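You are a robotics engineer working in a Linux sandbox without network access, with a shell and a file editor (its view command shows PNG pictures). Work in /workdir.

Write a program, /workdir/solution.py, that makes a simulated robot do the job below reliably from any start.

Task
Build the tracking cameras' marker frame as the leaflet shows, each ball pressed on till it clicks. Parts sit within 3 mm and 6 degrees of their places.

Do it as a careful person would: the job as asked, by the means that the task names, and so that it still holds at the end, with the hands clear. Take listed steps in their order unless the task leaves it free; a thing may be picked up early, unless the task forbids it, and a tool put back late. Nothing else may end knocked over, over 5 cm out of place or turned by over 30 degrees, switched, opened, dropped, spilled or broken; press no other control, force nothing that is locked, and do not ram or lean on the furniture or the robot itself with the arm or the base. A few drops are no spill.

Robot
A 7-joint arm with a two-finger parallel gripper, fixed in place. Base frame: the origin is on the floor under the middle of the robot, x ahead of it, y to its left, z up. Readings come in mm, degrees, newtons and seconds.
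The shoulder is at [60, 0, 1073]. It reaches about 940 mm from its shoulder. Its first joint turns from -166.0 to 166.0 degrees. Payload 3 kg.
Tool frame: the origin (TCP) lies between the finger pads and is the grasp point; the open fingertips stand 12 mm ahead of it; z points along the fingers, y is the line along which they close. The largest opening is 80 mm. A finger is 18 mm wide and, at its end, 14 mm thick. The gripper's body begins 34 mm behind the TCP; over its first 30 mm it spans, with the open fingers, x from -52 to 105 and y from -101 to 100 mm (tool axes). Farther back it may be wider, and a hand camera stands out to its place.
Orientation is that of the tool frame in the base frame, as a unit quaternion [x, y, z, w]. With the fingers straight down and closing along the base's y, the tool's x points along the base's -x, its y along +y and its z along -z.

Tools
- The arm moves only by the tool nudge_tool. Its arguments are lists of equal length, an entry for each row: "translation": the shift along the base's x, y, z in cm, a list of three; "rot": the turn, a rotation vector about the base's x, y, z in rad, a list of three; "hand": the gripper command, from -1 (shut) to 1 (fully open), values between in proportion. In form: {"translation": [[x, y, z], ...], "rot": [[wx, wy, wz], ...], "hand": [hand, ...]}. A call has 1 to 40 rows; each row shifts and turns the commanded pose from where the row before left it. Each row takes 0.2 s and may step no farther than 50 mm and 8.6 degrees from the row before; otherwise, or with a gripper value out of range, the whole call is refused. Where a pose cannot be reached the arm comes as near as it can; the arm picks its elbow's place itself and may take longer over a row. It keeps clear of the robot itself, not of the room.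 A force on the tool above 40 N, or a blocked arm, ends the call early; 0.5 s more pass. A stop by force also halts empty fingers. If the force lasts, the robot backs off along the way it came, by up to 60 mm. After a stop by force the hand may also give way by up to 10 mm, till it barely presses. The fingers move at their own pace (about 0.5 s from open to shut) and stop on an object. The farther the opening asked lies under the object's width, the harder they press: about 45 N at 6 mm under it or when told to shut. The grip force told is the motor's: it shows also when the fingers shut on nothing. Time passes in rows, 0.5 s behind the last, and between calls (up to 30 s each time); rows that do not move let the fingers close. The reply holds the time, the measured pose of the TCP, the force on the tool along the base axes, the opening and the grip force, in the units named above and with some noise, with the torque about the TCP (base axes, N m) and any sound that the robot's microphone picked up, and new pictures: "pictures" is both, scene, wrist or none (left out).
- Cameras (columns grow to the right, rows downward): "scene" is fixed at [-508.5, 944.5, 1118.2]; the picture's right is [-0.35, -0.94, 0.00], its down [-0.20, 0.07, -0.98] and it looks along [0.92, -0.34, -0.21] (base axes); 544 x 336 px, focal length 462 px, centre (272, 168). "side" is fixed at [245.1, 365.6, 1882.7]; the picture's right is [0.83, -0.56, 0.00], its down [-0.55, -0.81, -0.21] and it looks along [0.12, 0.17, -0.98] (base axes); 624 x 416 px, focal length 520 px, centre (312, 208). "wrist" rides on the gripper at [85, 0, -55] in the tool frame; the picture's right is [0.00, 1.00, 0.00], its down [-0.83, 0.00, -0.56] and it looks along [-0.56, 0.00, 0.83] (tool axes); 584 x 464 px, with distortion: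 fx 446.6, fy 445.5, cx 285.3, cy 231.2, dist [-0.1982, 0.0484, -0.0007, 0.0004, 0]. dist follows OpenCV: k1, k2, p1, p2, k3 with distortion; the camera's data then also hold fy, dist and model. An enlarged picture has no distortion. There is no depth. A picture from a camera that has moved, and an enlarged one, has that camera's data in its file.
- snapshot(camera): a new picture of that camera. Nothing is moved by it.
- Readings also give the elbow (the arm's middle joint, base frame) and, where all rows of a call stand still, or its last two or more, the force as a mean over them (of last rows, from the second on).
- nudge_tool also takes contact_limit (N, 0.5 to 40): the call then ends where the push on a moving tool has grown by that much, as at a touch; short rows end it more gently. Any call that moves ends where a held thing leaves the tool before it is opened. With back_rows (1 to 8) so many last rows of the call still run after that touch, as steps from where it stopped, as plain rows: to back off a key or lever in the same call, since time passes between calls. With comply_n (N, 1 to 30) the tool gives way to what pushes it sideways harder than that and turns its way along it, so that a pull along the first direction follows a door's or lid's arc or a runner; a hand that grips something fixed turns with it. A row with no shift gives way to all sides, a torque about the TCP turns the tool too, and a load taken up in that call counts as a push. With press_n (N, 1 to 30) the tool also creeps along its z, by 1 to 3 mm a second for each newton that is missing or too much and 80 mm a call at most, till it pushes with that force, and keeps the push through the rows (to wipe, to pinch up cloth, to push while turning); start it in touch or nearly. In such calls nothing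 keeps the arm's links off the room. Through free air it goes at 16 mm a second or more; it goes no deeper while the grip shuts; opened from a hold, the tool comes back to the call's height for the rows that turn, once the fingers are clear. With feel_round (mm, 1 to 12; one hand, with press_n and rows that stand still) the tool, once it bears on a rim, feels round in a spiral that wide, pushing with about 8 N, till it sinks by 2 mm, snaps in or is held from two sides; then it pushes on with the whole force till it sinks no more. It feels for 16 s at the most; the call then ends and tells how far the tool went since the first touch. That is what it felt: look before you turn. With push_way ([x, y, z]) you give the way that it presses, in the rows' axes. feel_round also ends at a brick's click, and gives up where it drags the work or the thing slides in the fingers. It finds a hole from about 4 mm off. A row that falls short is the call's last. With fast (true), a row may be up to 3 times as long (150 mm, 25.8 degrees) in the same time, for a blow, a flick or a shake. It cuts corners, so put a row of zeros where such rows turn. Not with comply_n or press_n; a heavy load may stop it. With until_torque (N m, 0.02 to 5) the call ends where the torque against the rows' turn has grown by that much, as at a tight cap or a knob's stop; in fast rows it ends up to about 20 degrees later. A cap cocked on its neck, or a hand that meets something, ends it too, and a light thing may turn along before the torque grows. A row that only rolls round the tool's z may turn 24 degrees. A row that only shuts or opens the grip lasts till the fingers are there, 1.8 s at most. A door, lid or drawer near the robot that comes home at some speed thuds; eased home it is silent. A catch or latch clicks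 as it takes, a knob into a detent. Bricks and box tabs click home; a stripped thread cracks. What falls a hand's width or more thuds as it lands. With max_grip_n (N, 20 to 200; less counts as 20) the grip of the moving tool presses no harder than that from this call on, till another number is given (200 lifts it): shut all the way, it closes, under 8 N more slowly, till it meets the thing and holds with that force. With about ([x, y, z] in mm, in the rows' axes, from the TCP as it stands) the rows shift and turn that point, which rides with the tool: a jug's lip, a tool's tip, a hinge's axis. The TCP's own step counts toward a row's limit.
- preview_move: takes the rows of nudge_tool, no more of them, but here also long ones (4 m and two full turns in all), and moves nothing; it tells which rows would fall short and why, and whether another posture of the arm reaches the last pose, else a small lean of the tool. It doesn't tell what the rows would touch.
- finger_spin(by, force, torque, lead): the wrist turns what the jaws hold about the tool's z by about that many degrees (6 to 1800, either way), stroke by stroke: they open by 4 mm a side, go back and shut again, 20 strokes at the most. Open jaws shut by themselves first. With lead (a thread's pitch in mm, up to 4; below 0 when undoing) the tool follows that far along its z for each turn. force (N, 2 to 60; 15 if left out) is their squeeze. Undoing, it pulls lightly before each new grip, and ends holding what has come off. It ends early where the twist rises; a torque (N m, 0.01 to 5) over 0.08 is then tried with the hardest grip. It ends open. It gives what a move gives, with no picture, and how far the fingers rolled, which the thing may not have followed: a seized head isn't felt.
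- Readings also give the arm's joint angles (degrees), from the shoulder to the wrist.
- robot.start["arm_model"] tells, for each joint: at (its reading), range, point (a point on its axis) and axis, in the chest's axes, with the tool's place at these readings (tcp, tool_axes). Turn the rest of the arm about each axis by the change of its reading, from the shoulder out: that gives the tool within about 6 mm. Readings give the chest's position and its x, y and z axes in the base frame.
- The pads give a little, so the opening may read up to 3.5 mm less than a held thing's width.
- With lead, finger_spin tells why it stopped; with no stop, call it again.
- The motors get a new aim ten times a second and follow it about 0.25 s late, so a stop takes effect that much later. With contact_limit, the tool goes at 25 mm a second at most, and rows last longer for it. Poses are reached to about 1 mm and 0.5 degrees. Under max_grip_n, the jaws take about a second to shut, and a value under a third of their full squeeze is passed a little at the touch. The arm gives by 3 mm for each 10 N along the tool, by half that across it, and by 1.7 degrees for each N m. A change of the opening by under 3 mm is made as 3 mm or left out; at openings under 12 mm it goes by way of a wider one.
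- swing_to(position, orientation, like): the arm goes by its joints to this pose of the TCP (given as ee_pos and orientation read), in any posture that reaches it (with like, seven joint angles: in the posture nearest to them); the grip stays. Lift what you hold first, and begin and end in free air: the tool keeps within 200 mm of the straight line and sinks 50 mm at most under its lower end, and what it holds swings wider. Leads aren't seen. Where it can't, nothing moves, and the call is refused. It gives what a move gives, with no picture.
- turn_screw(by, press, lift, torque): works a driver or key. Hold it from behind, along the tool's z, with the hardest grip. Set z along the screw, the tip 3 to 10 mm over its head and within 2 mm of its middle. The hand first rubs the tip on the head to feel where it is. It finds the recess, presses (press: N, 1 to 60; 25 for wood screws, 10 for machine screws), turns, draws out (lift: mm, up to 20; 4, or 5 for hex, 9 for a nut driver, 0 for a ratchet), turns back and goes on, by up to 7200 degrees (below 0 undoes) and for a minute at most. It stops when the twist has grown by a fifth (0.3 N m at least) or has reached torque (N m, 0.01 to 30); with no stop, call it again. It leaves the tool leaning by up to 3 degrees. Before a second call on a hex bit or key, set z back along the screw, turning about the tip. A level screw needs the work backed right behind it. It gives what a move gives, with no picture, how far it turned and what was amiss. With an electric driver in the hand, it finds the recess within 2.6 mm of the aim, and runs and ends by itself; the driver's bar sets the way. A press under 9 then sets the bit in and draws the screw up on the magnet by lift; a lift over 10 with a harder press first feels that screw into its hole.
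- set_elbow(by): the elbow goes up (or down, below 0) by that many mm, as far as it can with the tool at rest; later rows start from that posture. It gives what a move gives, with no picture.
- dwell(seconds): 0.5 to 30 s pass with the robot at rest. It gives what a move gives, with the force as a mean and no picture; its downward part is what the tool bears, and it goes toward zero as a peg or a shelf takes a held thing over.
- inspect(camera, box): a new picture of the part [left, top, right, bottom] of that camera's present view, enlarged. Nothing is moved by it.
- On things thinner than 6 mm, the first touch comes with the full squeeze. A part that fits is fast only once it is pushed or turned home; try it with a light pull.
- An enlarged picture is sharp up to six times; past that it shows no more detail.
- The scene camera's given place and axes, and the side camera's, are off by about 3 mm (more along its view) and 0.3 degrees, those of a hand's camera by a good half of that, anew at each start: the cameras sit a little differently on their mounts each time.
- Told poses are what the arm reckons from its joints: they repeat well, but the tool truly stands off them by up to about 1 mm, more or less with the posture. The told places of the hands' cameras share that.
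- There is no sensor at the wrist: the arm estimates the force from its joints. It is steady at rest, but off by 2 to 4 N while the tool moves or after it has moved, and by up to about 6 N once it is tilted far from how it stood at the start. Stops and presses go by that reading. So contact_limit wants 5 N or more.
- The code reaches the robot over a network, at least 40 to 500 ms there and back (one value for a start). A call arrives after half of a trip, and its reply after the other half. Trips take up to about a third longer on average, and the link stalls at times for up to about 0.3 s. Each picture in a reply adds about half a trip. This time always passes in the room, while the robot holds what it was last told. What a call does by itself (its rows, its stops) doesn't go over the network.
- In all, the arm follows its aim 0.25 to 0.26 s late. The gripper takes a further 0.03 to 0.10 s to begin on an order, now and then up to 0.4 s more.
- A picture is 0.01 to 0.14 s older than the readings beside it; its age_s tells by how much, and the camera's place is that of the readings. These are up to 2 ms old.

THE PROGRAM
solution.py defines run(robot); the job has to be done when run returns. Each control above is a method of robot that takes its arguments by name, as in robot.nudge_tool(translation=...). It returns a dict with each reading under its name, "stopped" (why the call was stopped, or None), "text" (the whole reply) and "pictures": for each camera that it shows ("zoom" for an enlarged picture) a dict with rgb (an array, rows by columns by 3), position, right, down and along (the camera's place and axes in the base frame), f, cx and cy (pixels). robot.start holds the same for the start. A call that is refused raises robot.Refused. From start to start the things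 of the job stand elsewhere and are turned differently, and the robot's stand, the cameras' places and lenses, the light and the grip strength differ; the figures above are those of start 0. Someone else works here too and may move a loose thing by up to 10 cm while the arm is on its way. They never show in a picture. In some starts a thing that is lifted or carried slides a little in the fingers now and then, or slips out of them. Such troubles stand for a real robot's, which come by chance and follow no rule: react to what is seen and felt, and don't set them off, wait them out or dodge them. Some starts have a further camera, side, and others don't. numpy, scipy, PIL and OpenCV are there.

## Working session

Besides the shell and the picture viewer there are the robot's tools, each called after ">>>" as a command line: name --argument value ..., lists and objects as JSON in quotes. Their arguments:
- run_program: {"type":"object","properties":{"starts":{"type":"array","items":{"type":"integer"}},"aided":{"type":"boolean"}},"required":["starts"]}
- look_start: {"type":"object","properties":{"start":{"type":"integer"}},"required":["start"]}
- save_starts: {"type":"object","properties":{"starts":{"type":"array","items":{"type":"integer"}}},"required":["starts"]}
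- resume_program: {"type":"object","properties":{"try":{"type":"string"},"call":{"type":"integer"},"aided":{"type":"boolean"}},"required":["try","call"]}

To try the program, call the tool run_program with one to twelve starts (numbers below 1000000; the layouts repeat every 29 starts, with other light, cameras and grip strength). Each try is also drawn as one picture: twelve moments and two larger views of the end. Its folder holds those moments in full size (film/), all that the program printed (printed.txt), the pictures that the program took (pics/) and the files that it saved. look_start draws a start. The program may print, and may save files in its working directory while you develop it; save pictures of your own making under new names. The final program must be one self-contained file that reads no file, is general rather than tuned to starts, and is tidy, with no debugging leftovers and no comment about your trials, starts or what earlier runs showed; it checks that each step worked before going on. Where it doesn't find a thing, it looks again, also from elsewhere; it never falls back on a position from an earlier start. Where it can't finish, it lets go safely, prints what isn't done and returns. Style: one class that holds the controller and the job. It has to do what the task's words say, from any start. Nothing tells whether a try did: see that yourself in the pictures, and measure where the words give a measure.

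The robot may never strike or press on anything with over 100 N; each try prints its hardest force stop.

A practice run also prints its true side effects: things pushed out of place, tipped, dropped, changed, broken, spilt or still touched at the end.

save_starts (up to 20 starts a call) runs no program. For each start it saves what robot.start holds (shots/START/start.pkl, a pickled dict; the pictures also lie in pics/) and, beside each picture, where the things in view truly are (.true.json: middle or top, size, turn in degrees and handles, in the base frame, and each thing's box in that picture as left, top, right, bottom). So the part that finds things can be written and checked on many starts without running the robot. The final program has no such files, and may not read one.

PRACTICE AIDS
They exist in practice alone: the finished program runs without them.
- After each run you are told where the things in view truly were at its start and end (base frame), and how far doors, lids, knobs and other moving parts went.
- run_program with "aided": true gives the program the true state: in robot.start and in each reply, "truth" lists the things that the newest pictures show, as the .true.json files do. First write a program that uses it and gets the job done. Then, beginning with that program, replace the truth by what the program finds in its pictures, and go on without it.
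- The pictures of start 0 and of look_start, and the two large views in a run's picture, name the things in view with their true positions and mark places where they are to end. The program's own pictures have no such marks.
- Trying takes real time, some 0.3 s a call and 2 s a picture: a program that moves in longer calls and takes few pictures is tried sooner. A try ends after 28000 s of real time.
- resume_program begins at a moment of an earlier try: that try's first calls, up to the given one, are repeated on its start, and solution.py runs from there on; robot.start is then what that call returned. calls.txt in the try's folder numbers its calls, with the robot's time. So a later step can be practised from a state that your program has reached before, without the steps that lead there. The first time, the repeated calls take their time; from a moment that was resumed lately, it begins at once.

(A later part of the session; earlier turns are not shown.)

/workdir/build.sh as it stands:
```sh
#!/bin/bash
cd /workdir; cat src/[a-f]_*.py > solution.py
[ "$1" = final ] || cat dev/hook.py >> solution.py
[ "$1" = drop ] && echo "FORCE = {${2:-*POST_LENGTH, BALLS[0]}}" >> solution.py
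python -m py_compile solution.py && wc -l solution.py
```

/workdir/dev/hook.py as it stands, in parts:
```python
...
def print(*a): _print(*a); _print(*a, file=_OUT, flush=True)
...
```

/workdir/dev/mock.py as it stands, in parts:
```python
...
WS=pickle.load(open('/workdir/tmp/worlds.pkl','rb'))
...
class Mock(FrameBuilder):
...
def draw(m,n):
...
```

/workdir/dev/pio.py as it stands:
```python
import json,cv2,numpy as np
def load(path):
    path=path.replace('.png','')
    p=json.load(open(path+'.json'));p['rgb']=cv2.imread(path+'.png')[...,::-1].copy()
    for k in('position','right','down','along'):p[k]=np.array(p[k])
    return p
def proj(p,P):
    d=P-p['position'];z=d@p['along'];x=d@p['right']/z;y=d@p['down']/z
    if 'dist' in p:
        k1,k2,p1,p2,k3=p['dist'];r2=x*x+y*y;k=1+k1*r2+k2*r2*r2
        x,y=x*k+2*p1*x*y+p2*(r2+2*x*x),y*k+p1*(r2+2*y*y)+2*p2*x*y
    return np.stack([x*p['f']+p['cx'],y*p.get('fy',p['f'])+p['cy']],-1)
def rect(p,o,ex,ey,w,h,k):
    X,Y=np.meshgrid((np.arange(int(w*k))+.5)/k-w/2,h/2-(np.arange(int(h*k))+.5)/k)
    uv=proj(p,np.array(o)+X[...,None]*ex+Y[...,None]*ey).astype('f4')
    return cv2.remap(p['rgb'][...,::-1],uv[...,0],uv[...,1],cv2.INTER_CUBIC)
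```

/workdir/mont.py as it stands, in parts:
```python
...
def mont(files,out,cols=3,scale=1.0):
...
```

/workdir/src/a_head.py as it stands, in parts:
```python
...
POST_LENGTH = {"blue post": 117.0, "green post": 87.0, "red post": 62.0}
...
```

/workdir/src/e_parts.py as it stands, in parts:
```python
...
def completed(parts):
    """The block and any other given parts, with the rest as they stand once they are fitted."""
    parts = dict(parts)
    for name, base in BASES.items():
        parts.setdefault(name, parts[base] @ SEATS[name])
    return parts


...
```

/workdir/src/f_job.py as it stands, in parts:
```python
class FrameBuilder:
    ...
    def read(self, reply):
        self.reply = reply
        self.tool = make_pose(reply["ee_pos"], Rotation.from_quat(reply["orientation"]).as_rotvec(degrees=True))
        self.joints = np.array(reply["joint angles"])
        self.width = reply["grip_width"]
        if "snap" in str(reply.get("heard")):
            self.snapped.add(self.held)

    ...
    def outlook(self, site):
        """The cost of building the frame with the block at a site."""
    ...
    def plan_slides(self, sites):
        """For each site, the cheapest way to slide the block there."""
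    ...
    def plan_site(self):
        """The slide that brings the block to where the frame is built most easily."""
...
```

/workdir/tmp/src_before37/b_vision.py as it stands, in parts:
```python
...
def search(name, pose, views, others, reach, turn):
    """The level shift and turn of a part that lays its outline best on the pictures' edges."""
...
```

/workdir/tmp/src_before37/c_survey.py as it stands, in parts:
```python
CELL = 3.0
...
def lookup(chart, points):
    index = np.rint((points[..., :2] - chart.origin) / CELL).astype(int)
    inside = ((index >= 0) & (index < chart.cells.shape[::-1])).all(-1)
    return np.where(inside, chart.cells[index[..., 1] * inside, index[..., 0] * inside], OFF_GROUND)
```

View /workdir/runs/037_start149/film.png

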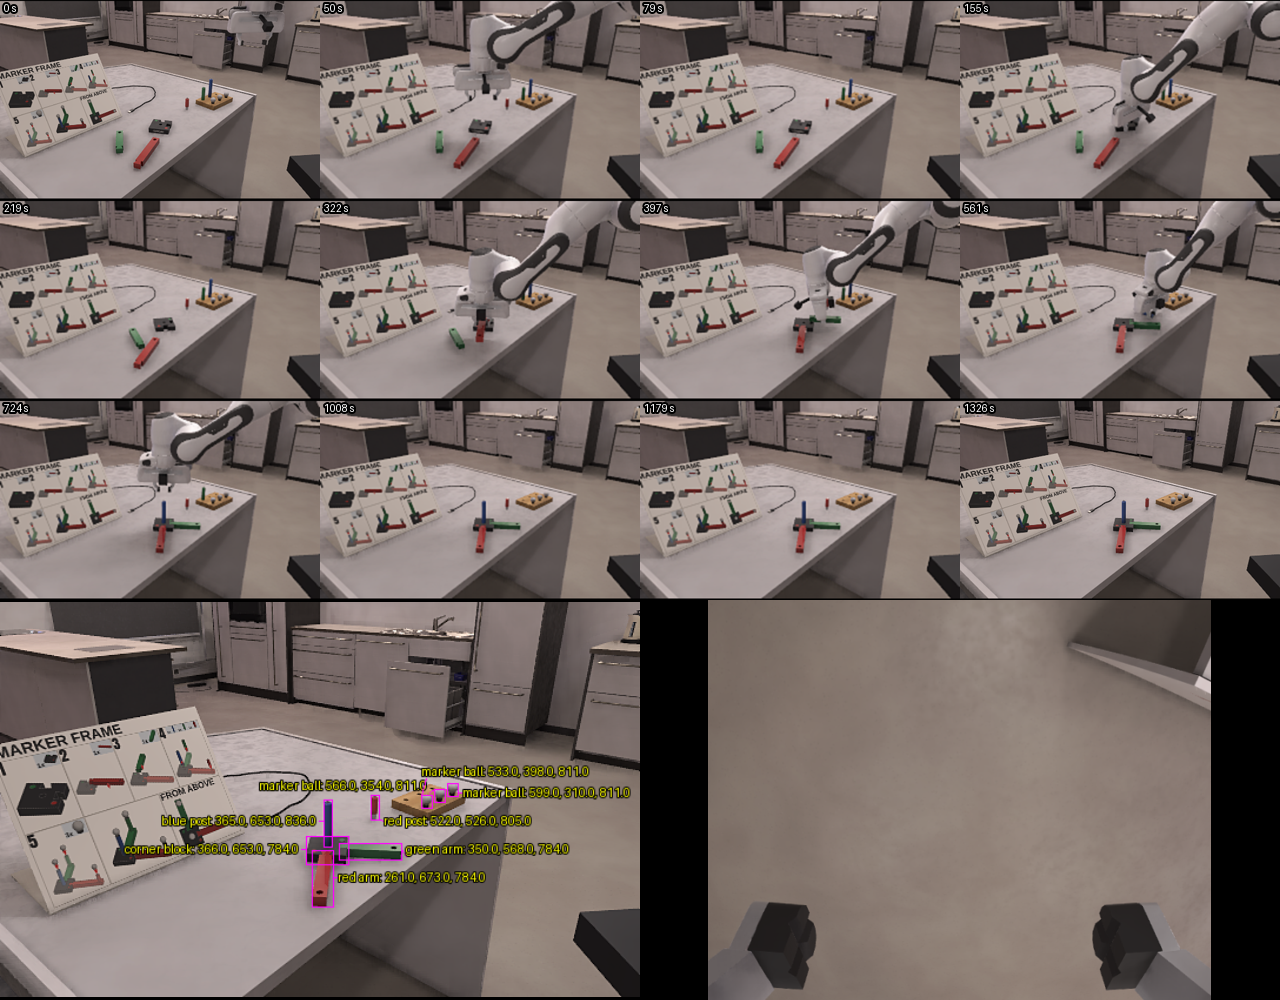

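```bash
cd /workdir && cp solution.py tmp/final_037.py && ls runs/037_start149/pics | wc -l && ls runs/037_start149/pics | head -5 && cut -c1-170 runs/037_start149/calls.txt | awk 'NR>=255 && NR<=400' | head -150
```

```text
436
000_scene.json
000_scene.png
000_side.json
000_side.png
000_wrist.json
255 572.0 s nudge_tool
256 573.3 s nudge_tool
257 575.2 s nudge_tool
258 577.6 s swing_to
259 578.1 s snapshot
260 583.3 s swing_to
261 583.8 s snapshot
262 586.0 s swing_to
263 588.0 s swing_to
264 588.4 s snapshot
265 618.9 s nudge_tool
266 620.9 s swing_to
267 622.8 s swing_to
268 624.7 s swing_to
269 626.6 s swing_to
270 627.9 s nudge_tool
271 628.3 s snapshot
272 635.0 s nudge_tool
273 635.4 s snapshot
274 637.5 s nudge_tool
275 639.4 s nudge_tool
276 640.5 s nudge_tool
277 647.5 s nudge_tool
278 649.3 s swing_to
279 650.6 s nudge_tool
280 651.0 s snapshot
281 653.0 s nudge_tool
282 654.2 s nudge_tool
283 655.3 s nudge_tool
284 656.4 s nudge_tool
285 657.5 s nudge_tool
286 658.6 s nudge_tool
287 659.8 s nudge_tool
288 660.9 s nudge_tool
289 662.6 s nudge_tool
290 664.0 s nudge_tool
291 665.4 s nudge_tool
292 667.8 s swing_to
293 669.5 s swing_to
294 670.6 s nudge_tool
295 671.0 s snapshot
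296 677.6 s nudge_tool
297 678.0 s snapshot
298 679.3 s nudge_tool
299 681.0 s nudge_tool
300 683.0 s nudge_tool
301 684.0 s nudge_tool
302 688.2 s nudge_tool
303 689.4 s swing_to
304 689.8 s snapshot
305 692.2 s nudge_tool
306 692.6 s snapshot
307 694.7 s nudge_tool
308 695.1 s snapshot
309 697.4 s nudge_tool
310 698.5 s nudge_tool
311 699.6 s nudge_tool
312 700.7 s nudge_tool
313 701.8 s nudge_tool
314 702.9 s nudge_tool
315 704.0 s nudge_tool
316 705.1 s nudge_tool
317 706.3 s nudge_tool
318 707.4 s nudge_tool
319 708.5 s nudge_tool
320 709.6 s nudge_tool
321 710.7 s nudge_tool
322 711.8 s nudge_tool
323 712.9 s nudge_tool
324 714.0 s nudge_tool
325 715.1 s nudge_tool
326 716.2 s nudge_tool
327 717.3 s nudge_tool
328 718.4 s nudge_tool
329 719.6 s nudge_tool
330 721.3 s nudge_tool
331 722.8 s nudge_tool
332 724.0 s nudge_tool
333 724.5 s snapshot
334 727.3 s swing_to
335 727.7 s snapshot
336 734.3 s nudge_tool
337 734.7 s snapshot
338 736.1 s nudge_tool
339 737.8 s nudge_tool
340 739.7 s nudge_tool
341 740.9 s nudge_tool
342 747.6 s nudge_tool
343 749.4 s nudge_tool
344 750.7 s nudge_tool
345 752.8 s nudge_tool
346 755.2 s swing_to
347 757.5 s swing_to
348 757.9 s snapshot
349 759.9 s swing_to
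350 760.4 s snapshot
351 762.3 s swing_to
352 762.7 s snapshot
353 764.6 s swing_to
354 764.9 s snapshot
355 766.9 s swing_to
356 767.3 s snapshot
357 769.1 s swing_to
358 769.5 s snapshot
359 771.5 s swing_to
360 771.9 s snapshot
361 773.8 s swing_to
362 774.2 s snapshot
363 784.2 s swing_to
364 784.6 s snapshot
365 786.4 s swing_to
366 786.9 s snapshot
367 788.6 s swing_to
368 789.0 s snapshot
369 791.0 s swing_to
370 791.4 s snapshot
371 793.2 s swing_to
372 793.6 s snapshot
373 796.2 s swing_to
374 796.6 s snapshot
375 798.4 s swing_to
376 798.8 s snapshot
377 800.6 s swing_to
378 801.0 s snapshot
379 812.6 s swing_to
380 815.0 s swing_to
381 815.4 s snapshot
382 820.5 s swing_to
383 820.9 s snapshot
384 823.1 s swing_to
385 824.9 s swing_to
386 825.3 s snapshot
387 831.9 s nudge_tool
388 833.8 s swing_to
389 835.8 s swing_to
390 837.7 s swing_to
391 838.1 s snapshot
392 840.0 s swing_to
393 840.4 s snapshot
394 842.8 s swing_to
395 843.2 s snapshot
396 845.0 s swing_to
397 845.5 s snapshot
398 848.2 s swing_to
399 848.6 s snapshot
400 850.4 s swing_to
```

```bash
cd /workdir && ls runs/037_start149/pics | grep png | awk 'NR>=70 && NR<=125' | tr '\n' ' '; grep -c snapshot <(head -348 runs/037_start149/calls.txt); cat mont.py | head -20
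```

```text
297_wrist.png 300_wrist.png 308_wrist.png 310_wrist.png 317_wrist.png 333_wrist.png 335_wrist.png 343_wrist.png 345_wrist.png 347_wrist.png 372_wrist.png 375_wrist.png 377_wrist.png 388_wrist.png 390_wrist.png 392_wrist.png 395_wrist.png 397_wrist.png 399_wrist.png 401_wrist.png 403_wrist.png 405_wrist.png 407_wrist.png 409_wrist.png 411_wrist.png 413_wrist.png 415_wrist.png 417_wrist.png 419_wrist.png 423_wrist.png 425_wrist.png 428_wrist.png 433_wrist.png 435_wrist.png 437_wrist.png 439_wrist.png 441_wrist.png 443_wrist.png 445_wrist.png 448_wrist.png 450_wrist.png 452_wrist.png 454_wrist.png 456_wrist.png 458_wrist.png 460_wrist.png 462_wrist.png 464_wrist.png 467_wrist.png 471_wrist.png 474_wrist.png 478_wrist.png 480_wrist.png 482_wrist.png 484_wrist.png 486_wrist.png 80
import sys,cv2,numpy as np
def mont(files,out,cols=3,scale=1.0):
    ims=[cv2.imread(f) if isinstance(f,str) else f for f in files]
    ims=[cv2.resize(i,None,fx=scale,fy=scale,interpolation=cv2.INTER_AREA if scale<1 else cv2.INTER_CUBIC) for i in ims]
    h=max(i.shape[0] for i in ims);w=max(i.shape[1] for i in ims)
    rows=(len(ims)+cols-1)//cols
    M=np.zeros((rows*h,cols*w,3),np.uint8)
    for k,i in enumerate(ims):
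        r,c=divmod(k,cols);M[r*h:r*h+i.shape[0],c*w:c*w+i.shape[1]]=i
        if isinstance(files[k],str):
            cv2.putText(M,'/'.join(files[k].split('/')[-3:]),(c*w+3,r*h+12),0,0.4,(0,255,255),1)
    cv2.imwrite(out,M)
if __name__=='__main__':
    mont(sys.argv[4:],sys.argv[1],int(sys.argv[2]),float(sys.argv[3]))
```

```bash
cd /workdir/runs/037_start149/pics && python /workdir/mont.py /workdir/tmp/a.png 4 0.7 375_wrist.png 377_wrist.png 388_wrist.png 390_wrist.png 392_wrist.png 395_wrist.png 397_wrist.png 399_wrist.png 401_wrist.png 403_wrist.png 405_wrist.png 407_wrist.png 409_wrist.png 411_wrist.png 413_wrist.png 415_wrist.png; ls ../film
```

```text
00_0s.png
01_50s.png
02_79s.png
03_155s.png
04_219s.png
05_322s.png
06_397s.png
07_561s.png
08_724s.png
09_1008s.png
10_1179s.png
11_1326s.png
```

View /workdir/tmp/a.png

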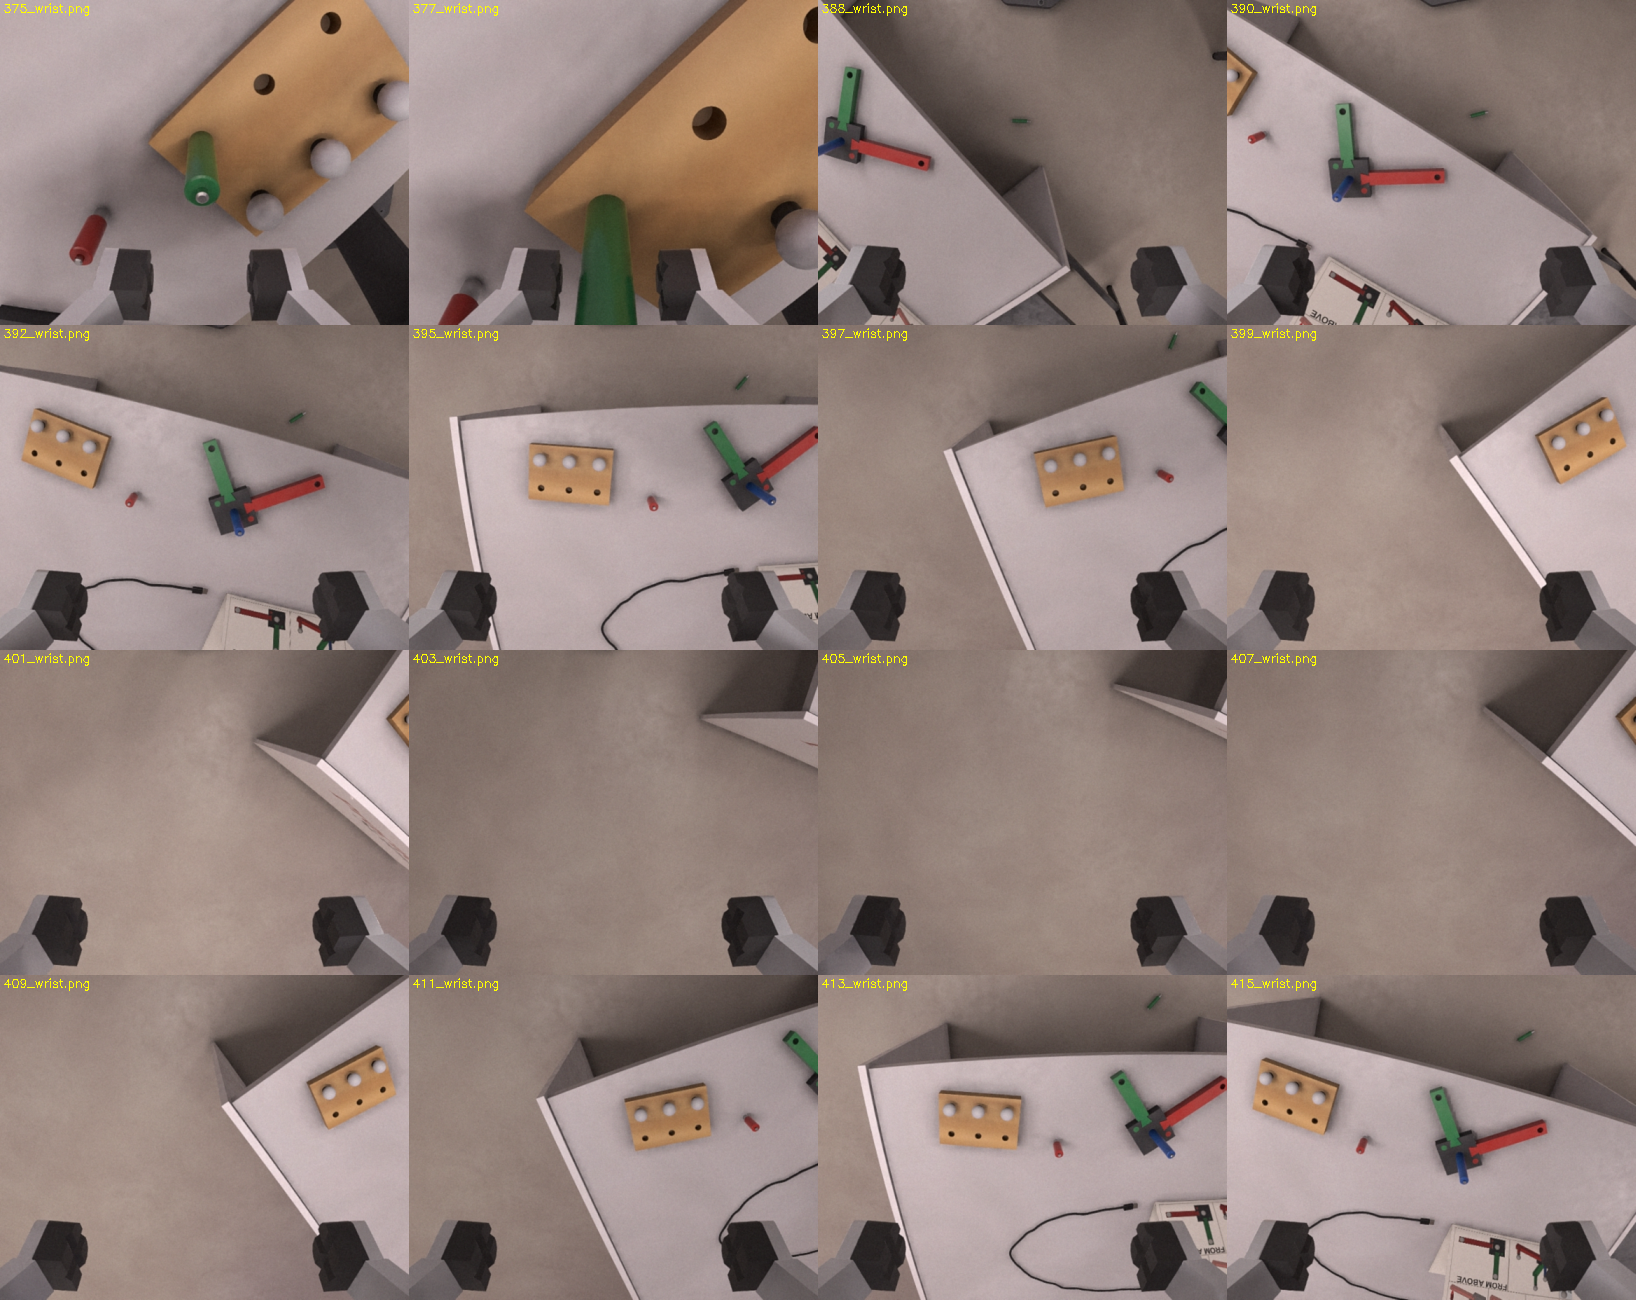

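```bash
cd /workdir && cat > solution.py <<'E'
def run(robot):
    print(robot.start["text"])
E
cat dev/hook.py | head -110
```

```text
import pickle as _pk, time as _tm, traceback as _tb
np.set_printoptions(precision=2, suppress=True, linewidth=200)
_LOG = []
FORCE = set()
def _rv(P): return Rotation.from_matrix(P[:3, :3]).as_rotvec(degrees=True)
def _hook(name, before=None, after=None):
    inner = getattr(FrameBuilder, name)
    def outer(self, *a, **k):
        t0 = _tm.process_time(); memo = before(self, *a, **k) if before else None
        r = inner(self, *a, **k)
        if after: after(self, r, memo, _tm.process_time() - t0, *a, **k)
        return r
    setattr(FrameBuilder, name, outer)
_OUT = open('trace.txt', 'w'); _print = print
def print(*a): _print(*a); _print(*a, file=_OUT, flush=True)
def _say(self, *a): _print(f"[{self.reply.get('time', 0):.0f} p{len(_LOG)}]", *a, file=_OUT, flush=True)
_fit = fit; _last = {}
def fit(*a, **k):
    r = _fit(*a, **k); _last['support'] = r[1]; _last['n'] = _last.get('n', 0) + 1; return r
_snap = FrameBuilder.snap
def _snap2(self):
    real = self.robot
    class R:
        def snapshot(_, **k):
            r = real.snapshot(**k); _last['truth'] = r.get('truth'); return r
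    self.robot = R()
    try: r = _snap(self)
    finally: self.robot = real
    _LOG.append(dict(picture={k: v for k, v in r[0].items() if k != 'rgb'}, tool=r[1], width=r[2], parts=dict(self.parts), held=self.held, grip=self.grip, mount=self.mount, white=self.white, table=self.table, truth=_last['truth'], notes=[], built=set(self.built)))
    return r
FrameBuilder.snap = _snap2
def _loc(self, r, memo, dt, name, view, **k):
    views = [view]
    e = np.linalg.inv(memo) @ self.parts[name]; _LOG[-1]['notes'].append(('locate', name, self.parts[name], len(views)))
    _say(self, '   loc', name, len(views), 'd', e[:3, 3], f"{yaw_of(e):.2f} sup {_last['support']:.2f} z {self.parts[name][2, 3] - self.table:.2f}")
_hook('locate', lambda s, n, v, **k: s.parts[n], _loc)
_hook('find_upset', None, lambda s, r, m, dt, *a: r is not None and _say(s, '   UPSET', s.held))
def _gr(self, r, memo, dt, view):
    e = np.linalg.inv(memo[0]) @ self.grip; _LOG[-1]['notes'].append(('grip', self.held, self.parts[self.held], 1))
    _say(self, '   grip', self.held, 'd', e[:3, 3], _rv(e), f"tcp", np.linalg.inv(self.grip)[:3, 3], 'LOOSE' * bool(abs(e[2, 3]) > 1))
_hook('measure_grip', lambda s, v: (s.grip, _last['n']), _gr)
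def _st(self, r, memo, dt, goal):
    _last['steer'] = (np.linalg.inv(goal) @ self.tool @ self.grip)
_hook('trim', None, _st)
def _sk(self, r, memo, dt, distance, give, step=1.2):
    e = _last.pop('steer', None)
    _say(self, f'   sink {r:.1f}/{distance:.1f} lag {self.tool[2, 3] - self.aim[2, 3]:.1f}', 'F', self.reply['contact_force'], 'drift', (self.tool - memo)[:2, 3], *(() if e is None else ('from', e[:3, 3], _rv(e))))
_hook('sink', lambda s, *a, **k: s.tool, _sk)
_hook('press_home', None, lambda s, r, m, dt, goal: _say(s, '   home', r, f'over {s.height_over(goal):.1f}', s.reply['contact_force'], s.reply.get('heard')))
def _pl(tag):
    def f(self, r, memo, dt, *a, **k):
        _say(self, tag, a[:1], a[2:], f'cost {r.cost:.1f} cpu {dt:.1f} grip', r.grip[:3, 3], f'tilt {np.degrees(np.arcsin(r.grip[2, 0])):.0f}', r.way[0][:2, 3], f'{yaw_of(r.way[0]):.0f} ->', r.way[-1][:2, 3], f'{yaw_of(r.way[-1]):.0f}')
    return f
_hook('plan_site', None, _pl('SITE')); _hook('plan_parking', None, _pl('PARK'))
_hook('approach', lambda s, n, p, o: _pl('TAKE')(s, p, 0, 0, n))
_hook('take', None, lambda s, r, m, dt, n, p: _say(s, '   width', s.width, 'F', s.reply['contact_force'], 'q', s.joints.round().astype(int)))
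_hook('drag', lambda s, n, p: _say(s, 'DRAG', n))
_hook('set_down', None, lambda s, r, m, dt, spot: _say(s, 'SET', spot[:3, 3], is_lying(spot)))
def _iv(self, r, memo, dt, views):
    _say(self, f'SURVEY cpu {dt:.1f} table {self.table:.1f}', ' '.join(f"{n[0] + n.split()[-1][0]}{p[0, 3]:.0f},{p[1, 3]:.0f},{p[2, 3] - self.table:.0f}" for n, p in self.parts.items() if n not in self.built))
    _last.setdefault('worlds', []).append((self.table, dict(self.parts), tuple(self.ground), dict(self.robot.start, pictures={'wrist': {k: v for k, v in self.robot.start['pictures']['wrist'].items() if k != 'rgb'}})))
_hook('interpret', None, _iv)
_hook('calibrate', None, lambda s, r, m, dt: _say(s, f"CALIB table {s.table:.2f} sup {_last['support']:.2f} mount", s.mount[:3, 3], _rv(s.mount)))
_hook('swing', None, lambda s, r, m, dt, t, j: (not r or np.abs(s.joints - j).max() > 15) and _say(s, '   swing', r, t[:3, 3], j.round(), s.joints.round()))
def _fc(self, r, memo, dt, corners, step):
    z = [(c @ self.grip)[2, 3] - self.table for c in corners] if self.held else [0]
    _say(self, '   rows', r, len(corners), f'z {np.median(z):.0f}/{max(z):.0f}', 'dq', (self.joints - postures(corners[-1], self.shoulder)[0][0]).round())
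_hook('follow_corners', None, _fc)
def _tru(name): return sorted({(tuple(t['centre']), t['yaw'], t.get('tilt')) for t in _last['truth'] or () if t['name'] == ('marker ball' if name in BALLS else name)})
def _ex(self, r, memo, dt, name):
    p = self.parts[name]; _LOG[-1]['notes'].append(('examine', name, p, 3))
    _say(self, 'EXAM', name, middle_of(name, p), f'yaw {yaw_of(p):.0f} tilt {np.degrees(np.arccos(min(p[2, 2], 1))):.0f} cpu {dt:.0f} TRUE', min(_tru(name) or [((0, 0, 0),)], key=lambda t: np.linalg.norm(t[0] - p[:3, 3])))
_hook('examine', None, _ex)
_hook('measure_skews', None, lambda s, r, m, dt: _say(s, 'SKEW', {k: round(float(v), 2) for k, v in r.items()}, ' '.join(f"{n}: {middle_of(n, s.parts[n])[:2]} {yaw_of(s.parts[n]):.1f}" for n in ('block', *ARM_LENGTH)), f'cpu {dt:.1f}'))
SKEW = {}
def _sq(self):
    for arm in list(SKEW):
        self.measure_skews(); keep = SEATS[arm]; SEATS[arm] = keep @ level((8, 0, 0), SKEW.pop(arm)) @ level((-8, 0, 0))
        _say(self, 'FORCED SKEW', arm); self.straighten(arm); SEATS[arm] = keep
_hook('square_up', _sq)
_rng = np.random.default_rng()
_follow = FrameBuilder.follow
def _follow2(self, way, **k):
    names = [f.name for f in _tb.extract_stack()]
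    if self.held in FORCE and 'carry' in names and 'insert' in names and len(way) > 8:
        FORCE.discard(self.held); n = int(_rng.uniform(0.15, 0.95) * len(way)); way = way[:n + 2]
        legs = list(zip([self.aim, *way], way))
        self.read(self.robot.nudge_tool(translation=[((b - a)[:3, 3] / 10).tolist() for a, b in legs], rot=[np.radians(turn_between(a, b)).tolist() for a, b in legs], hand=[-1] * (len(legs) - 3) + [0.1] * 3, pictures='none'))
        self.opening = 50; self.set_opening(0.0); self.aim = self.tool; _say(self, 'FORCED'); self.check_hold()
    return _follow(self, way, **k)
FrameBuilder.follow = _follow2
_hook('follow', None, lambda s, r, m, dt, w, **k: (not r or s.reply.get('heard') not in (None, 'snap')) and _say(s, '   STOP', s.reply['stopped'], s.reply.get('heard'), s.reply['contact_force'], (s.tool - w[-1])[:3, 3], [l for l in s.reply['text'].split('\n') if 'reach' in l]))
def _ch(self):
    if self.held and self.width < KINDS[kind_of(self.held)].width - 7:
        _say(self, 'DROP', self.held, 'at', (self.tool @ self.grip)[:3, 3], 'from', _last.get('took'), [l for l in self.reply['text'].split('\n') if l.split(':')[0] not in self.robot.start and 'joints allow' not in l], [f.name for f in _tb.extract_stack()[-7:-2] if f.name != 'outer'])
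        _last['drop'] = self.held
_hook('check_hold', _ch)
_hook('lift', lambda s: _last.update(took=(s.tool[:3, 3].round(), s.reply['time'])))
def run(robot):
    try: FrameBuilder(robot).build()
    except Exception: print(_tb.format_exc())
    _pk.dump(dict(log=_LOG, worlds=_last.get('worlds')), open('log.pkl', 'wb'))
    print('cpu', round(_tm.process_time()))
```

>>> resume_program --try "037_start149" --call 342

```text
start 149: the program ran to its end; ended at 748 s after 0 calls; force stops 0; side effects: mk green post is still touched; picture: runs/038_start149/film.png
truly, at the start (base frame, mm): corner block middle [351.0, 668.0, 784.0], turned -108.0 degrees; red arm middle [176.0, 731.0, 784.0], turned -26.0 degrees; green arm middle [254.0, 828.0, 784.0], turned 2.0 degrees; green post middle [580.0, 434.0, 823.0], turned -53.0 degrees; blue post middle [614.0, 390.0, 838.0], turned -53.0 degrees; red post middle [522.0, 526.0, 805.0], turned 178.0 degrees; marker ball middle [599.0, 310.0, 811.0], turned -53.0 degrees; marker ball middle [566.0, 354.0, 811.0], turned -53.0 degrees; marker ball middle [533.0, 398.0, 811.0], turned -53.0 degrees; marker holder middle [590.0, 372.0, 788.0], turned -53.0 degrees
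truly, at the end (base frame, mm): corner block middle [366.0, 653.0, 784.0], turned 169.0 degrees; red arm middle [261.0, 673.0, 784.0], turned 169.0 degrees; green arm middle [350.0, 568.0, 784.0], turned -101.0 degrees; green post middle [341.0, 517.0, 854.0], turned -49.0 degrees; blue post middle [365.0, 653.0, 836.0], turned 149.0 degrees; red post middle [522.0, 526.0, 805.0], turned 178.0 degrees; marker ball middle [599.0, 310.0, 811.0], turned -53.0 degrees; marker ball middle [566.0, 354.0, 811.0], turned -53.0 degrees; marker ball middle [533.0, 398.0, 811.0], turned -53.0 degrees; marker holder middle [590.0, 372.0, 788.0], turned -53.0 degrees; charging plug middle [524.0, 789.0, 778.0], turned 141.0 degrees
time: 747.6
ee_pos: [339.5, 517.1, 908.1]
orientation: [0.992, -0.094, 0.086, 0.011]
contact_force: [-0.3, -0.6, -1.4]
wrist_torque: [0.33, -0.21, 0.07]
grip_width: 4.8
finger_force: 36.5
joint angles: [60.6, 18.5, 2.7, 120.5, -16.5, 39.8, -93.4]
elbow: [144.0, 157.1, 1347.0]
joints allow a turn about the tool's z of: [260.0, -120.0]
chest position: [0.2, 0.1, 1073.0]
chest axes: [[1.0, 0.0, 0.0], [0.0, 1.0, 0.0], [0.0, 0.0, 1.0]]
```

```bash
cd /workdir && ./build.sh final && cat > dev/drops.py <<'E'
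import re,glob,numpy as np
num=r'[-\d.]+'
out=[]
for f in sorted(glob.glob('/workdir/runs/*/trace.txt')):
    L=open(f).read().splitlines()
    for i,l in enumerate(L):
        m=re.search(r'DROP (\w+ \w+|block) at \[\s*(%s)\s+(%s)\s+(%s)'%(num,num,num),l)
        if not m: continue
        n=m[1];p=np.array([float(m[k]) for k in(2,3,4)]);forced='FORCED' in L[i-1]
        q=None
        for l2 in L[i+1:]:
            if 'DROP '+n in l2: break
            e=re.search(r'EXAM %s \[\s*(%s)\s+(%s)\s+(%s)'%(n,num,num,num),l2)
            if e: q=np.array([float(e[k]) for k in(1,2,3)]);break
        out.append((n.split()[-1],forced,f.split('/')[-2],p,q))
for k in('arm','post','ball'):
    for forced in(False,True):
        r=[o for o in out if o[0]==k and o[1]==forced]
        d=sorted(int(np.linalg.norm((o[4]-o[3])[:2])) for o in r if o[4] is not None)
        print(k,'forced' if forced else 'own',len(r),d,'lost',[(o[2],o[3].round().astype(int).tolist()) for o in r if o[4] is None])
E
python dev/drops.py; grep -h DROP runs/0[23]*/trace.txt | grep -v "'follow2'" | tail -40 | cut -c1-260
```

```text
1791 solution.py
arm own 13 [62, 64, 65, 70, 71, 76, 79, 80, 81, 82, 83, 85, 112] lost []
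arm forced 0 [] lost []
post own 8 [1, 2, 33, 55, 61, 75, 105] lost [('027_start61', [621, 439, 842])]
post forced 0 [] lost []
ball own 7 [14, 51, 53, 61, 78, 128] lost [('033_start127', [304, 588, 857])]
ball forced 8 [60, 62, 67, 81, 249, 285, 314] lost [('023_start0', [441, 416, 824])]
[183 p33] DROP green arm at [442.92 563.32 812.2 ] from (array([488., 515., 791.]), 180.1) ['stopped in row 1: the held thing left the tool; the commanded pose is now the measured one'] ['rise', 'move', '_follow2', 'follow']
[242 p46] DROP green arm at [419.27 497.69 810.18] from (array([495., 521., 791.]), 236.3) ['stopped in row 9: the held thing left the tool; the commanded pose is now the measured one'] ['follow_corners', '<genexpr>', '_follow2', 'follow']
[301 p45] DROP green post at [621.62  63.86 812.33] from (array([ 590., -152.,  847.]), 293.4) ['heard: thud', 'stopped in row 19: the held thing left the tool; the commanded pose is now the measured one'] ['follow_corners', '<genexpr>', '_follow2', 'follow']
[113 p24] DROP red post at [474.35 547.81 803.16] from (array([455., 624., 817.]), 101.2) [] ['follow_corners', '<genexpr>', '_follow2', 'follow']
[106 p24] DROP block at [340.58 514.83 774.74] from None [] ['site_block', 'slide_block', '_follow2', 'follow']
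[203 p40] DROP green arm at [320.63 525.67 813.61] from (array([274., 636., 791.]), 198.1) ['stopped in row 9: the held thing left the tool; the commanded pose is now the measured one'] ['follow_corners', '<genexpr>', '_follow2', 'follow']
[440 p57] DROP first ball at [643.96 350.08 838.06] from (array([708., 312., 816.]), 432.0) ['mean force: [3.11, -0.6, 0.45]'] ['follow_corners', '<genexpr>', '_follow2']
[551 p76] DROP second ball at [605.91 456.68 800.74] from (array([684., 362., 816.]), 543.4) ['mean force: [1.76, -0.88, 1.4]'] ['follow_corners', '<genexpr>', '_follow2']
[644 p73] DROP first ball at [502.01 566.45 853.98] from (array([676., 368., 816.]), 631.6) ['mean force: [0.44, -0.49, 1.08]'] ['follow_corners', '<genexpr>', '_follow2']
[779 p92] DROP second ball at [682.26 363.95 812.39] from (array([780., 330., 816.]), 771.0) ['mean force: [-1.91, 0.18, 0.18]'] ['follow_corners', '<genexpr>', '_follow2']
[377 p57] DROP first ball at [441.12 415.58 823.5 ] from (array([529., 374., 816.]), 369.7) ['mean force: [-0.38, -0.67, 0.87]', 'heard: thud'] ['follow_corners', '<genexpr>', '_follow2']
[445 p66] DROP first ball at [384.5  317.6  812.78] from (array([536., 238., 816.]), 436.9) ['mean force: [1.18, -1.13, 0.79]'] ['follow_corners', '<genexpr>', '_follow2']
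[710 p110] DROP second ball at [508.24 456.62 800.87] from (array([564., 191., 816.]), 699.6) ['mean force: [0.27, -0.34, 1.03]'] ['follow_corners', '<genexpr>', '_follow2']
[846 p132] DROP third ball at [484.73 324.69 814.5 ] from (array([509., 286., 816.]), 839.8) ['mean force: [1.13, -1.78, 0.88]'] ['follow_corners', '<genexpr>', '_follow2']
[658 p83] DROP red arm at [702.98 589.63 812.74] from (array([710., 464., 791.]), 654.4) ['stopped in row 1: the held thing left the tool; the commanded pose is now the measured one'] ['rise', 'move', '_follow2', 'follow']
[745 p96] DROP red arm at [694.31 585.66 796.58] from (array([720., 461., 790.]), 742.5) ['stopped in row 5: the held thing left the tool; the commanded pose is now the measured one'] ['rise', 'move', '_follow2', 'follow']
[836 p87] DROP third ball at [271.57 513.43 841.04] from (array([424., 437., 816.]), 826.7) ['stopped in row 26: the held thing left the tool; the commanded pose is now the measured one'] ['follow_corners', '<genexpr>', '_follow2', 'follow']
[512 p60] DROP first ball at [414.25 492.17 853.7 ] from (array([534., 408., 817.]), 504.7) ['stopped in row 18: the held thing left the tool; the commanded pose is now the measured one'] ['follow_corners', '<genexpr>', '_follow2', 'follow']
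[211 p33] DROP green arm at [527.43 545.89 800.04] from (array([440., 544., 789.]), 204.9) ['stopped in row 7: the held thing left the tool; the commanded pose is now the measured one'] ['follow_corners', '<genexpr>', '_follow2', 'follow']
[350 p52] DROP blue post at [605.73 516.52 849.26] from (array([721., 312., 878.]), 340.8) [] ['follow_corners', '<genexpr>', '_follow2', 'follow']
[441 p65] DROP blue post at [533.61 562.83 822.86] from (array([480., 488., 795.]), 439.0) ['stopped in row 5: the held thing left the tool; the commanded pose is now the measured one'] ['rise', 'move', '_follow2', 'follow']
[246 p41] DROP green arm at [329.73 736.66 801.91] from (array([400., 720., 790.]), 241.9) ['stops so far: 1, the hardest at 40 N', 'stopped in row 4: the held thing left the tool; the commanded pose is now the measured one'] ['follow_corners', '<genexpr>', '_
[559 p99] DROP green post at [620.8  438.73 841.97] from (array([624., 422., 847.]), 554.1) ['heard: thud', 'stopped in row 4: the held thing left the tool; the commanded pose is now the measured one'] ['follow_corners', '<genexpr>', '_follow2', 'follow']
[482 p69] DROP third ball at [615.15 274.85 800.61] from (array([795., 234., 816.]), 475.0) ['stopped in row 16: the held thing left the tool; the commanded pose is now the measured one'] ['follow_corners', '<genexpr>', '_follow2', 'follow']
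[556 p82] DROP third ball at [597.63 334.29 834.22] from (array([593., 346., 791.]), 545.6) ['stopped in row 35: the held thing left the tool; the commanded pose is now the measured one'] ['follow_corners', '<genexpr>', '_follow2', 'follow']
[669 p106] DROP third ball at [589.39 257.77 812.68] from (array([547., 362., 791.]), 662.7) [] ['carry', 'travel', 'swing', 'swing_leg']
[156 p27] DROP red arm at [382.46 619.41 799.69] from (array([210., 715., 791.]), 144.8) ['stopped in row 40: the held thing left the tool; the commanded pose is now the measured one'] ['follow_corners', '<genexpr>', '_follow2', 'follow']
[308 p46] DROP green arm at [339.64 606.6  812.82] from (array([388., 728., 791.]), 302.9) ['stopped in row 12: the held thing left the tool; the commanded pose is now the measured one'] ['follow_corners', '<genexpr>', '_follow2', 'follow']
[144 p24] DROP block at [455.57 629.98 774.33] from None [] ['site_block', 'slide_block', '_follow2', 'follow']
[128 p24] DROP red arm at [193.31 679.27 810.4 ] from (array([228., 622., 790.]), 124.9) ['stopped in row 1: the held thing left the tool; the commanded pose is now the measured one'] ['rise', 'move', '_follow2', 'follow']
[216 p37] DROP red arm at [193.57 682.73 811.27] from (array([227., 626., 789.]), 213.8) ['stopped in row 1: the held thing left the tool; the commanded pose is now the measured one'] ['rise', 'move', '_follow2', 'follow']
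[693 p74] DROP blue post at [561.27 528.92 808.17] from (array([456., 588., 792.]), 687.0) ['stops so far: 2, the hardest at 42 N', 'stopped in row 11: the held thing left the tool; the commanded pose is now the measured one'] ['follow_corners', '<genexpr>', '
[437 p48] DROP green post at [581.26 399.47 821.41] from (array([624., 367., 840.]), 430.5) ['stopped in row 6: the held thing left the tool; the commanded pose is now the measured one'] ['follow_corners', '<genexpr>', '_follow2', 'follow']
[231 p33] DROP green arm at [468.55 590.95 802.68] from (array([440., 545., 792.]), 228.6) ['stopped in row 1: the held thing left the tool; the commanded pose is now the measured one'] ['rise', 'move', '_follow2', 'follow']
[129 p24] DROP block at [461.22 608.69 776.07] from None [] ['site_block', 'slide_block', '_follow2', 'follow']
[373 p45] DROP green post at [734.7  464.42 817.12] from (array([735., 464., 839.]), 369.9) [] ['rise', 'move', '_follow2', 'follow']
[494 p57] DROP first ball at [453.41 355.63 799.67] from (array([596., 466., 816.]), 486.5) ['stopped in row 18: the held thing left the tool; the commanded pose is now the measured one'] ['follow_corners', '<genexpr>', '_follow2', 'follow']
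[683 p79] DROP second ball at [304.09 587.62 856.87] from (array([651., 458., 816.]), 670.4) ['stopped in row 40: the held thing left the tool; the commanded pose is now the measured one'] ['follow_corners', '<genexpr>', '_follow2', 'follow']
[308 p39] DROP red arm at [271.64 625.35 799.99] from (array([115., 685., 790.]), 302.1) ['stopped in row 12: the held thing left the tool; the commanded pose is now the measured one'] ['follow_corners', '<genexpr>', '_follow2', 'follow']
```

```bash
cd /workdir && cat dev/off.py | head -20 && cat > dev/edge.py <<'E'
from mock import *
def edge_dist(m,pts):
    g=m.ground;hull=cv2.convexHull(cv2.findNonZero((g.cells>0).astype('u1')))
    return [cv2.pointPolygonTest(hull,tuple(map(float,(p[:2]-g.origin)/CELL)),True)*CELL for p in pts]
def one(n):
    m=Mock(n);t=time.time();p=m.plan_site();F=completed({'block':p.way[-1]})
    seats=np.array([F[k][:3,3] for k in POST_LENGTH]);e=edge_dist(m,seats)
    ol=m.outlook(p.way[-1]);sl=m.plan_slides(p.way[-1:])[0].cost
    s=f"{n:2d} edge {np.round(e).astype(int)} room {lookup(m.ground,seats).round().astype(int)} outlook {ol:.1f} slide {sl:.1f} shift {np.linalg.norm((p.way[-1]-p.way[0])[:2,3]):.0f} {time.time()-t:.0f}s"
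    m.parts.update(F);return s,min(e),ol,sl,draw(m,n)
if __name__=='__main__':
    from multiprocessing import Pool
    with Pool(2) as P: R=P.map(one,[int(a) for a in sys.argv[1:]] or sorted(WS),1)
    for r in R: print(r[0])
    a=np.array([r[1:4] for r in R]);print('median',np.median(a,0),'edge<70',(a[:,0]<70).sum(),'edge<90',(a[:,0]<90).sum(),'mean',a.mean(0))
    mont([r[4] for r in R],'/workdir/tmp/a.png',6,0.75)
E
cd dev && timeout 570 python edge.py | tee ../tmp/edge0.txt
```

```text
import sys,pickle,json,glob,numpy as np,cv2,time
sys.path[:0]=['/workdir','/workdir/dev']
from mont import mont
from plan import truth
from pio import load
for f in sorted(glob.glob('/workdir/src/[a-f]_*.py')): exec(compile(open(f).read(),f,'exec'))
np.set_printoptions(precision=2,suppress=True,linewidth=170)
NOM=np.eye(4);NOM[:3,:3]=Rotation.from_matrix(np.array([[0,1,0],[-0.8265,0,-0.563],[-0.563,0,0.8265]]).T).as_matrix();NOM[:3,3]=[85,0,-55]
def cam_of(p):
    c=make_pose(p['position']);c[:3,:3]=Rotation.from_matrix(np.column_stack([p['right'],p['down'],p['along']])).as_matrix();return c
def tool_of(p): return cam_of(p)@np.linalg.inv(NOM)
def tpose(t):
    P=level([*t['centre'][:2],t['foot_top_z'][0]],t['yaw'])
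    if t['name'] in ARM_LENGTH: P=P@make_pose((-ARM_LENGTH[t['name']]/2,0,0))
    return P
def tworld(things):
    w={};k=0
    for t in things:
        n={'corner block':'block','marker holder':'holder'}.get(t['name'],t['name'])
        if n=='marker ball': n=BALLS[min(k,2)];k+=1
 0 edge [ 67 202  40] room [ 67 118  32] outlook 9.8 slide 1.0 shift 28 21s
 1 edge [110 119 286] room [109 118  73] outlook 3.7 slide 1.1 shift 28 16s
 2 edge [208  74 172] room [155  74  48] outlook 4.4 slide 1.0 shift 45 15s
 3 edge [ 65 201  67] room [ 67 131  70] outlook 4.5 slide 1.1 shift 141 15s
 4 edge [156  54  39] room [158  55  40] outlook 9.8 slide 1.0 shift 28 16s
 5 edge [ 91 155 247] room [ 91 154 107] outlook 3.4 slide 1.0 shift 28 16s
 6 edge [149  37  50] room [131  36  54] outlook 18.3 slide 1.0 shift 117 14s
 7 edge [155  49  44] room [154  50  46] outlook 15.1 slide 1.3 shift 126 18s
 9 edge [ 75 211  63] room [ 76 140  65] outlook 5.4 slide 1.0 shift 100 15s
10 edge [103 114 279] room [105 117  88] outlook 3.5 slide 1.3 shift 0 15s
12 edge [ 63 199  73] room [ 65 152  76] outlook 4.1 slide 1.0 shift 89 15s
13 edge [ 83  92 259] room [ 82  91 100] outlook 4.6 slide 1.1 shift 60 16s
14 edge [170  42 111] room [123  42 112] outlook 11.0 slide 1.0 shift 40 19s
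16 edge [231 100 280] room [112 102  71] outlook 10.6 slide 1.0 shift 72 17s
19 edge [148  35  50] room [122  38  50] outlook 6.1 slide 1.7 shift 45 12s
20 edge [161  52  55] room [131  53  55] outlook 8.9 slide 7.0 shift 20 19s
21 edge [ 84 176 212] room [ 80  80 112] outlook 3.6 slide 7.6 shift 117 19s
23 edge [184  49 204] room [140  49 118] outlook 3.6 slide 1.0 shift 20 17s
26 edge [171  48  94] room [125  49  97] outlook 9.3 slide 1.5 shift 60 16s
27 edge [ 89 189 209] room [ 91 122  69] outlook 3.5 slide 1.0 shift 80 15s
28 edge [ 89 223 124] room [86 36 84] outlook 9.9 slide 0.0 shift 0 15s
median [63.31  5.37  1.04] edge<70 12 edge<90 17 mean [66.67  7.3   1.66]
```

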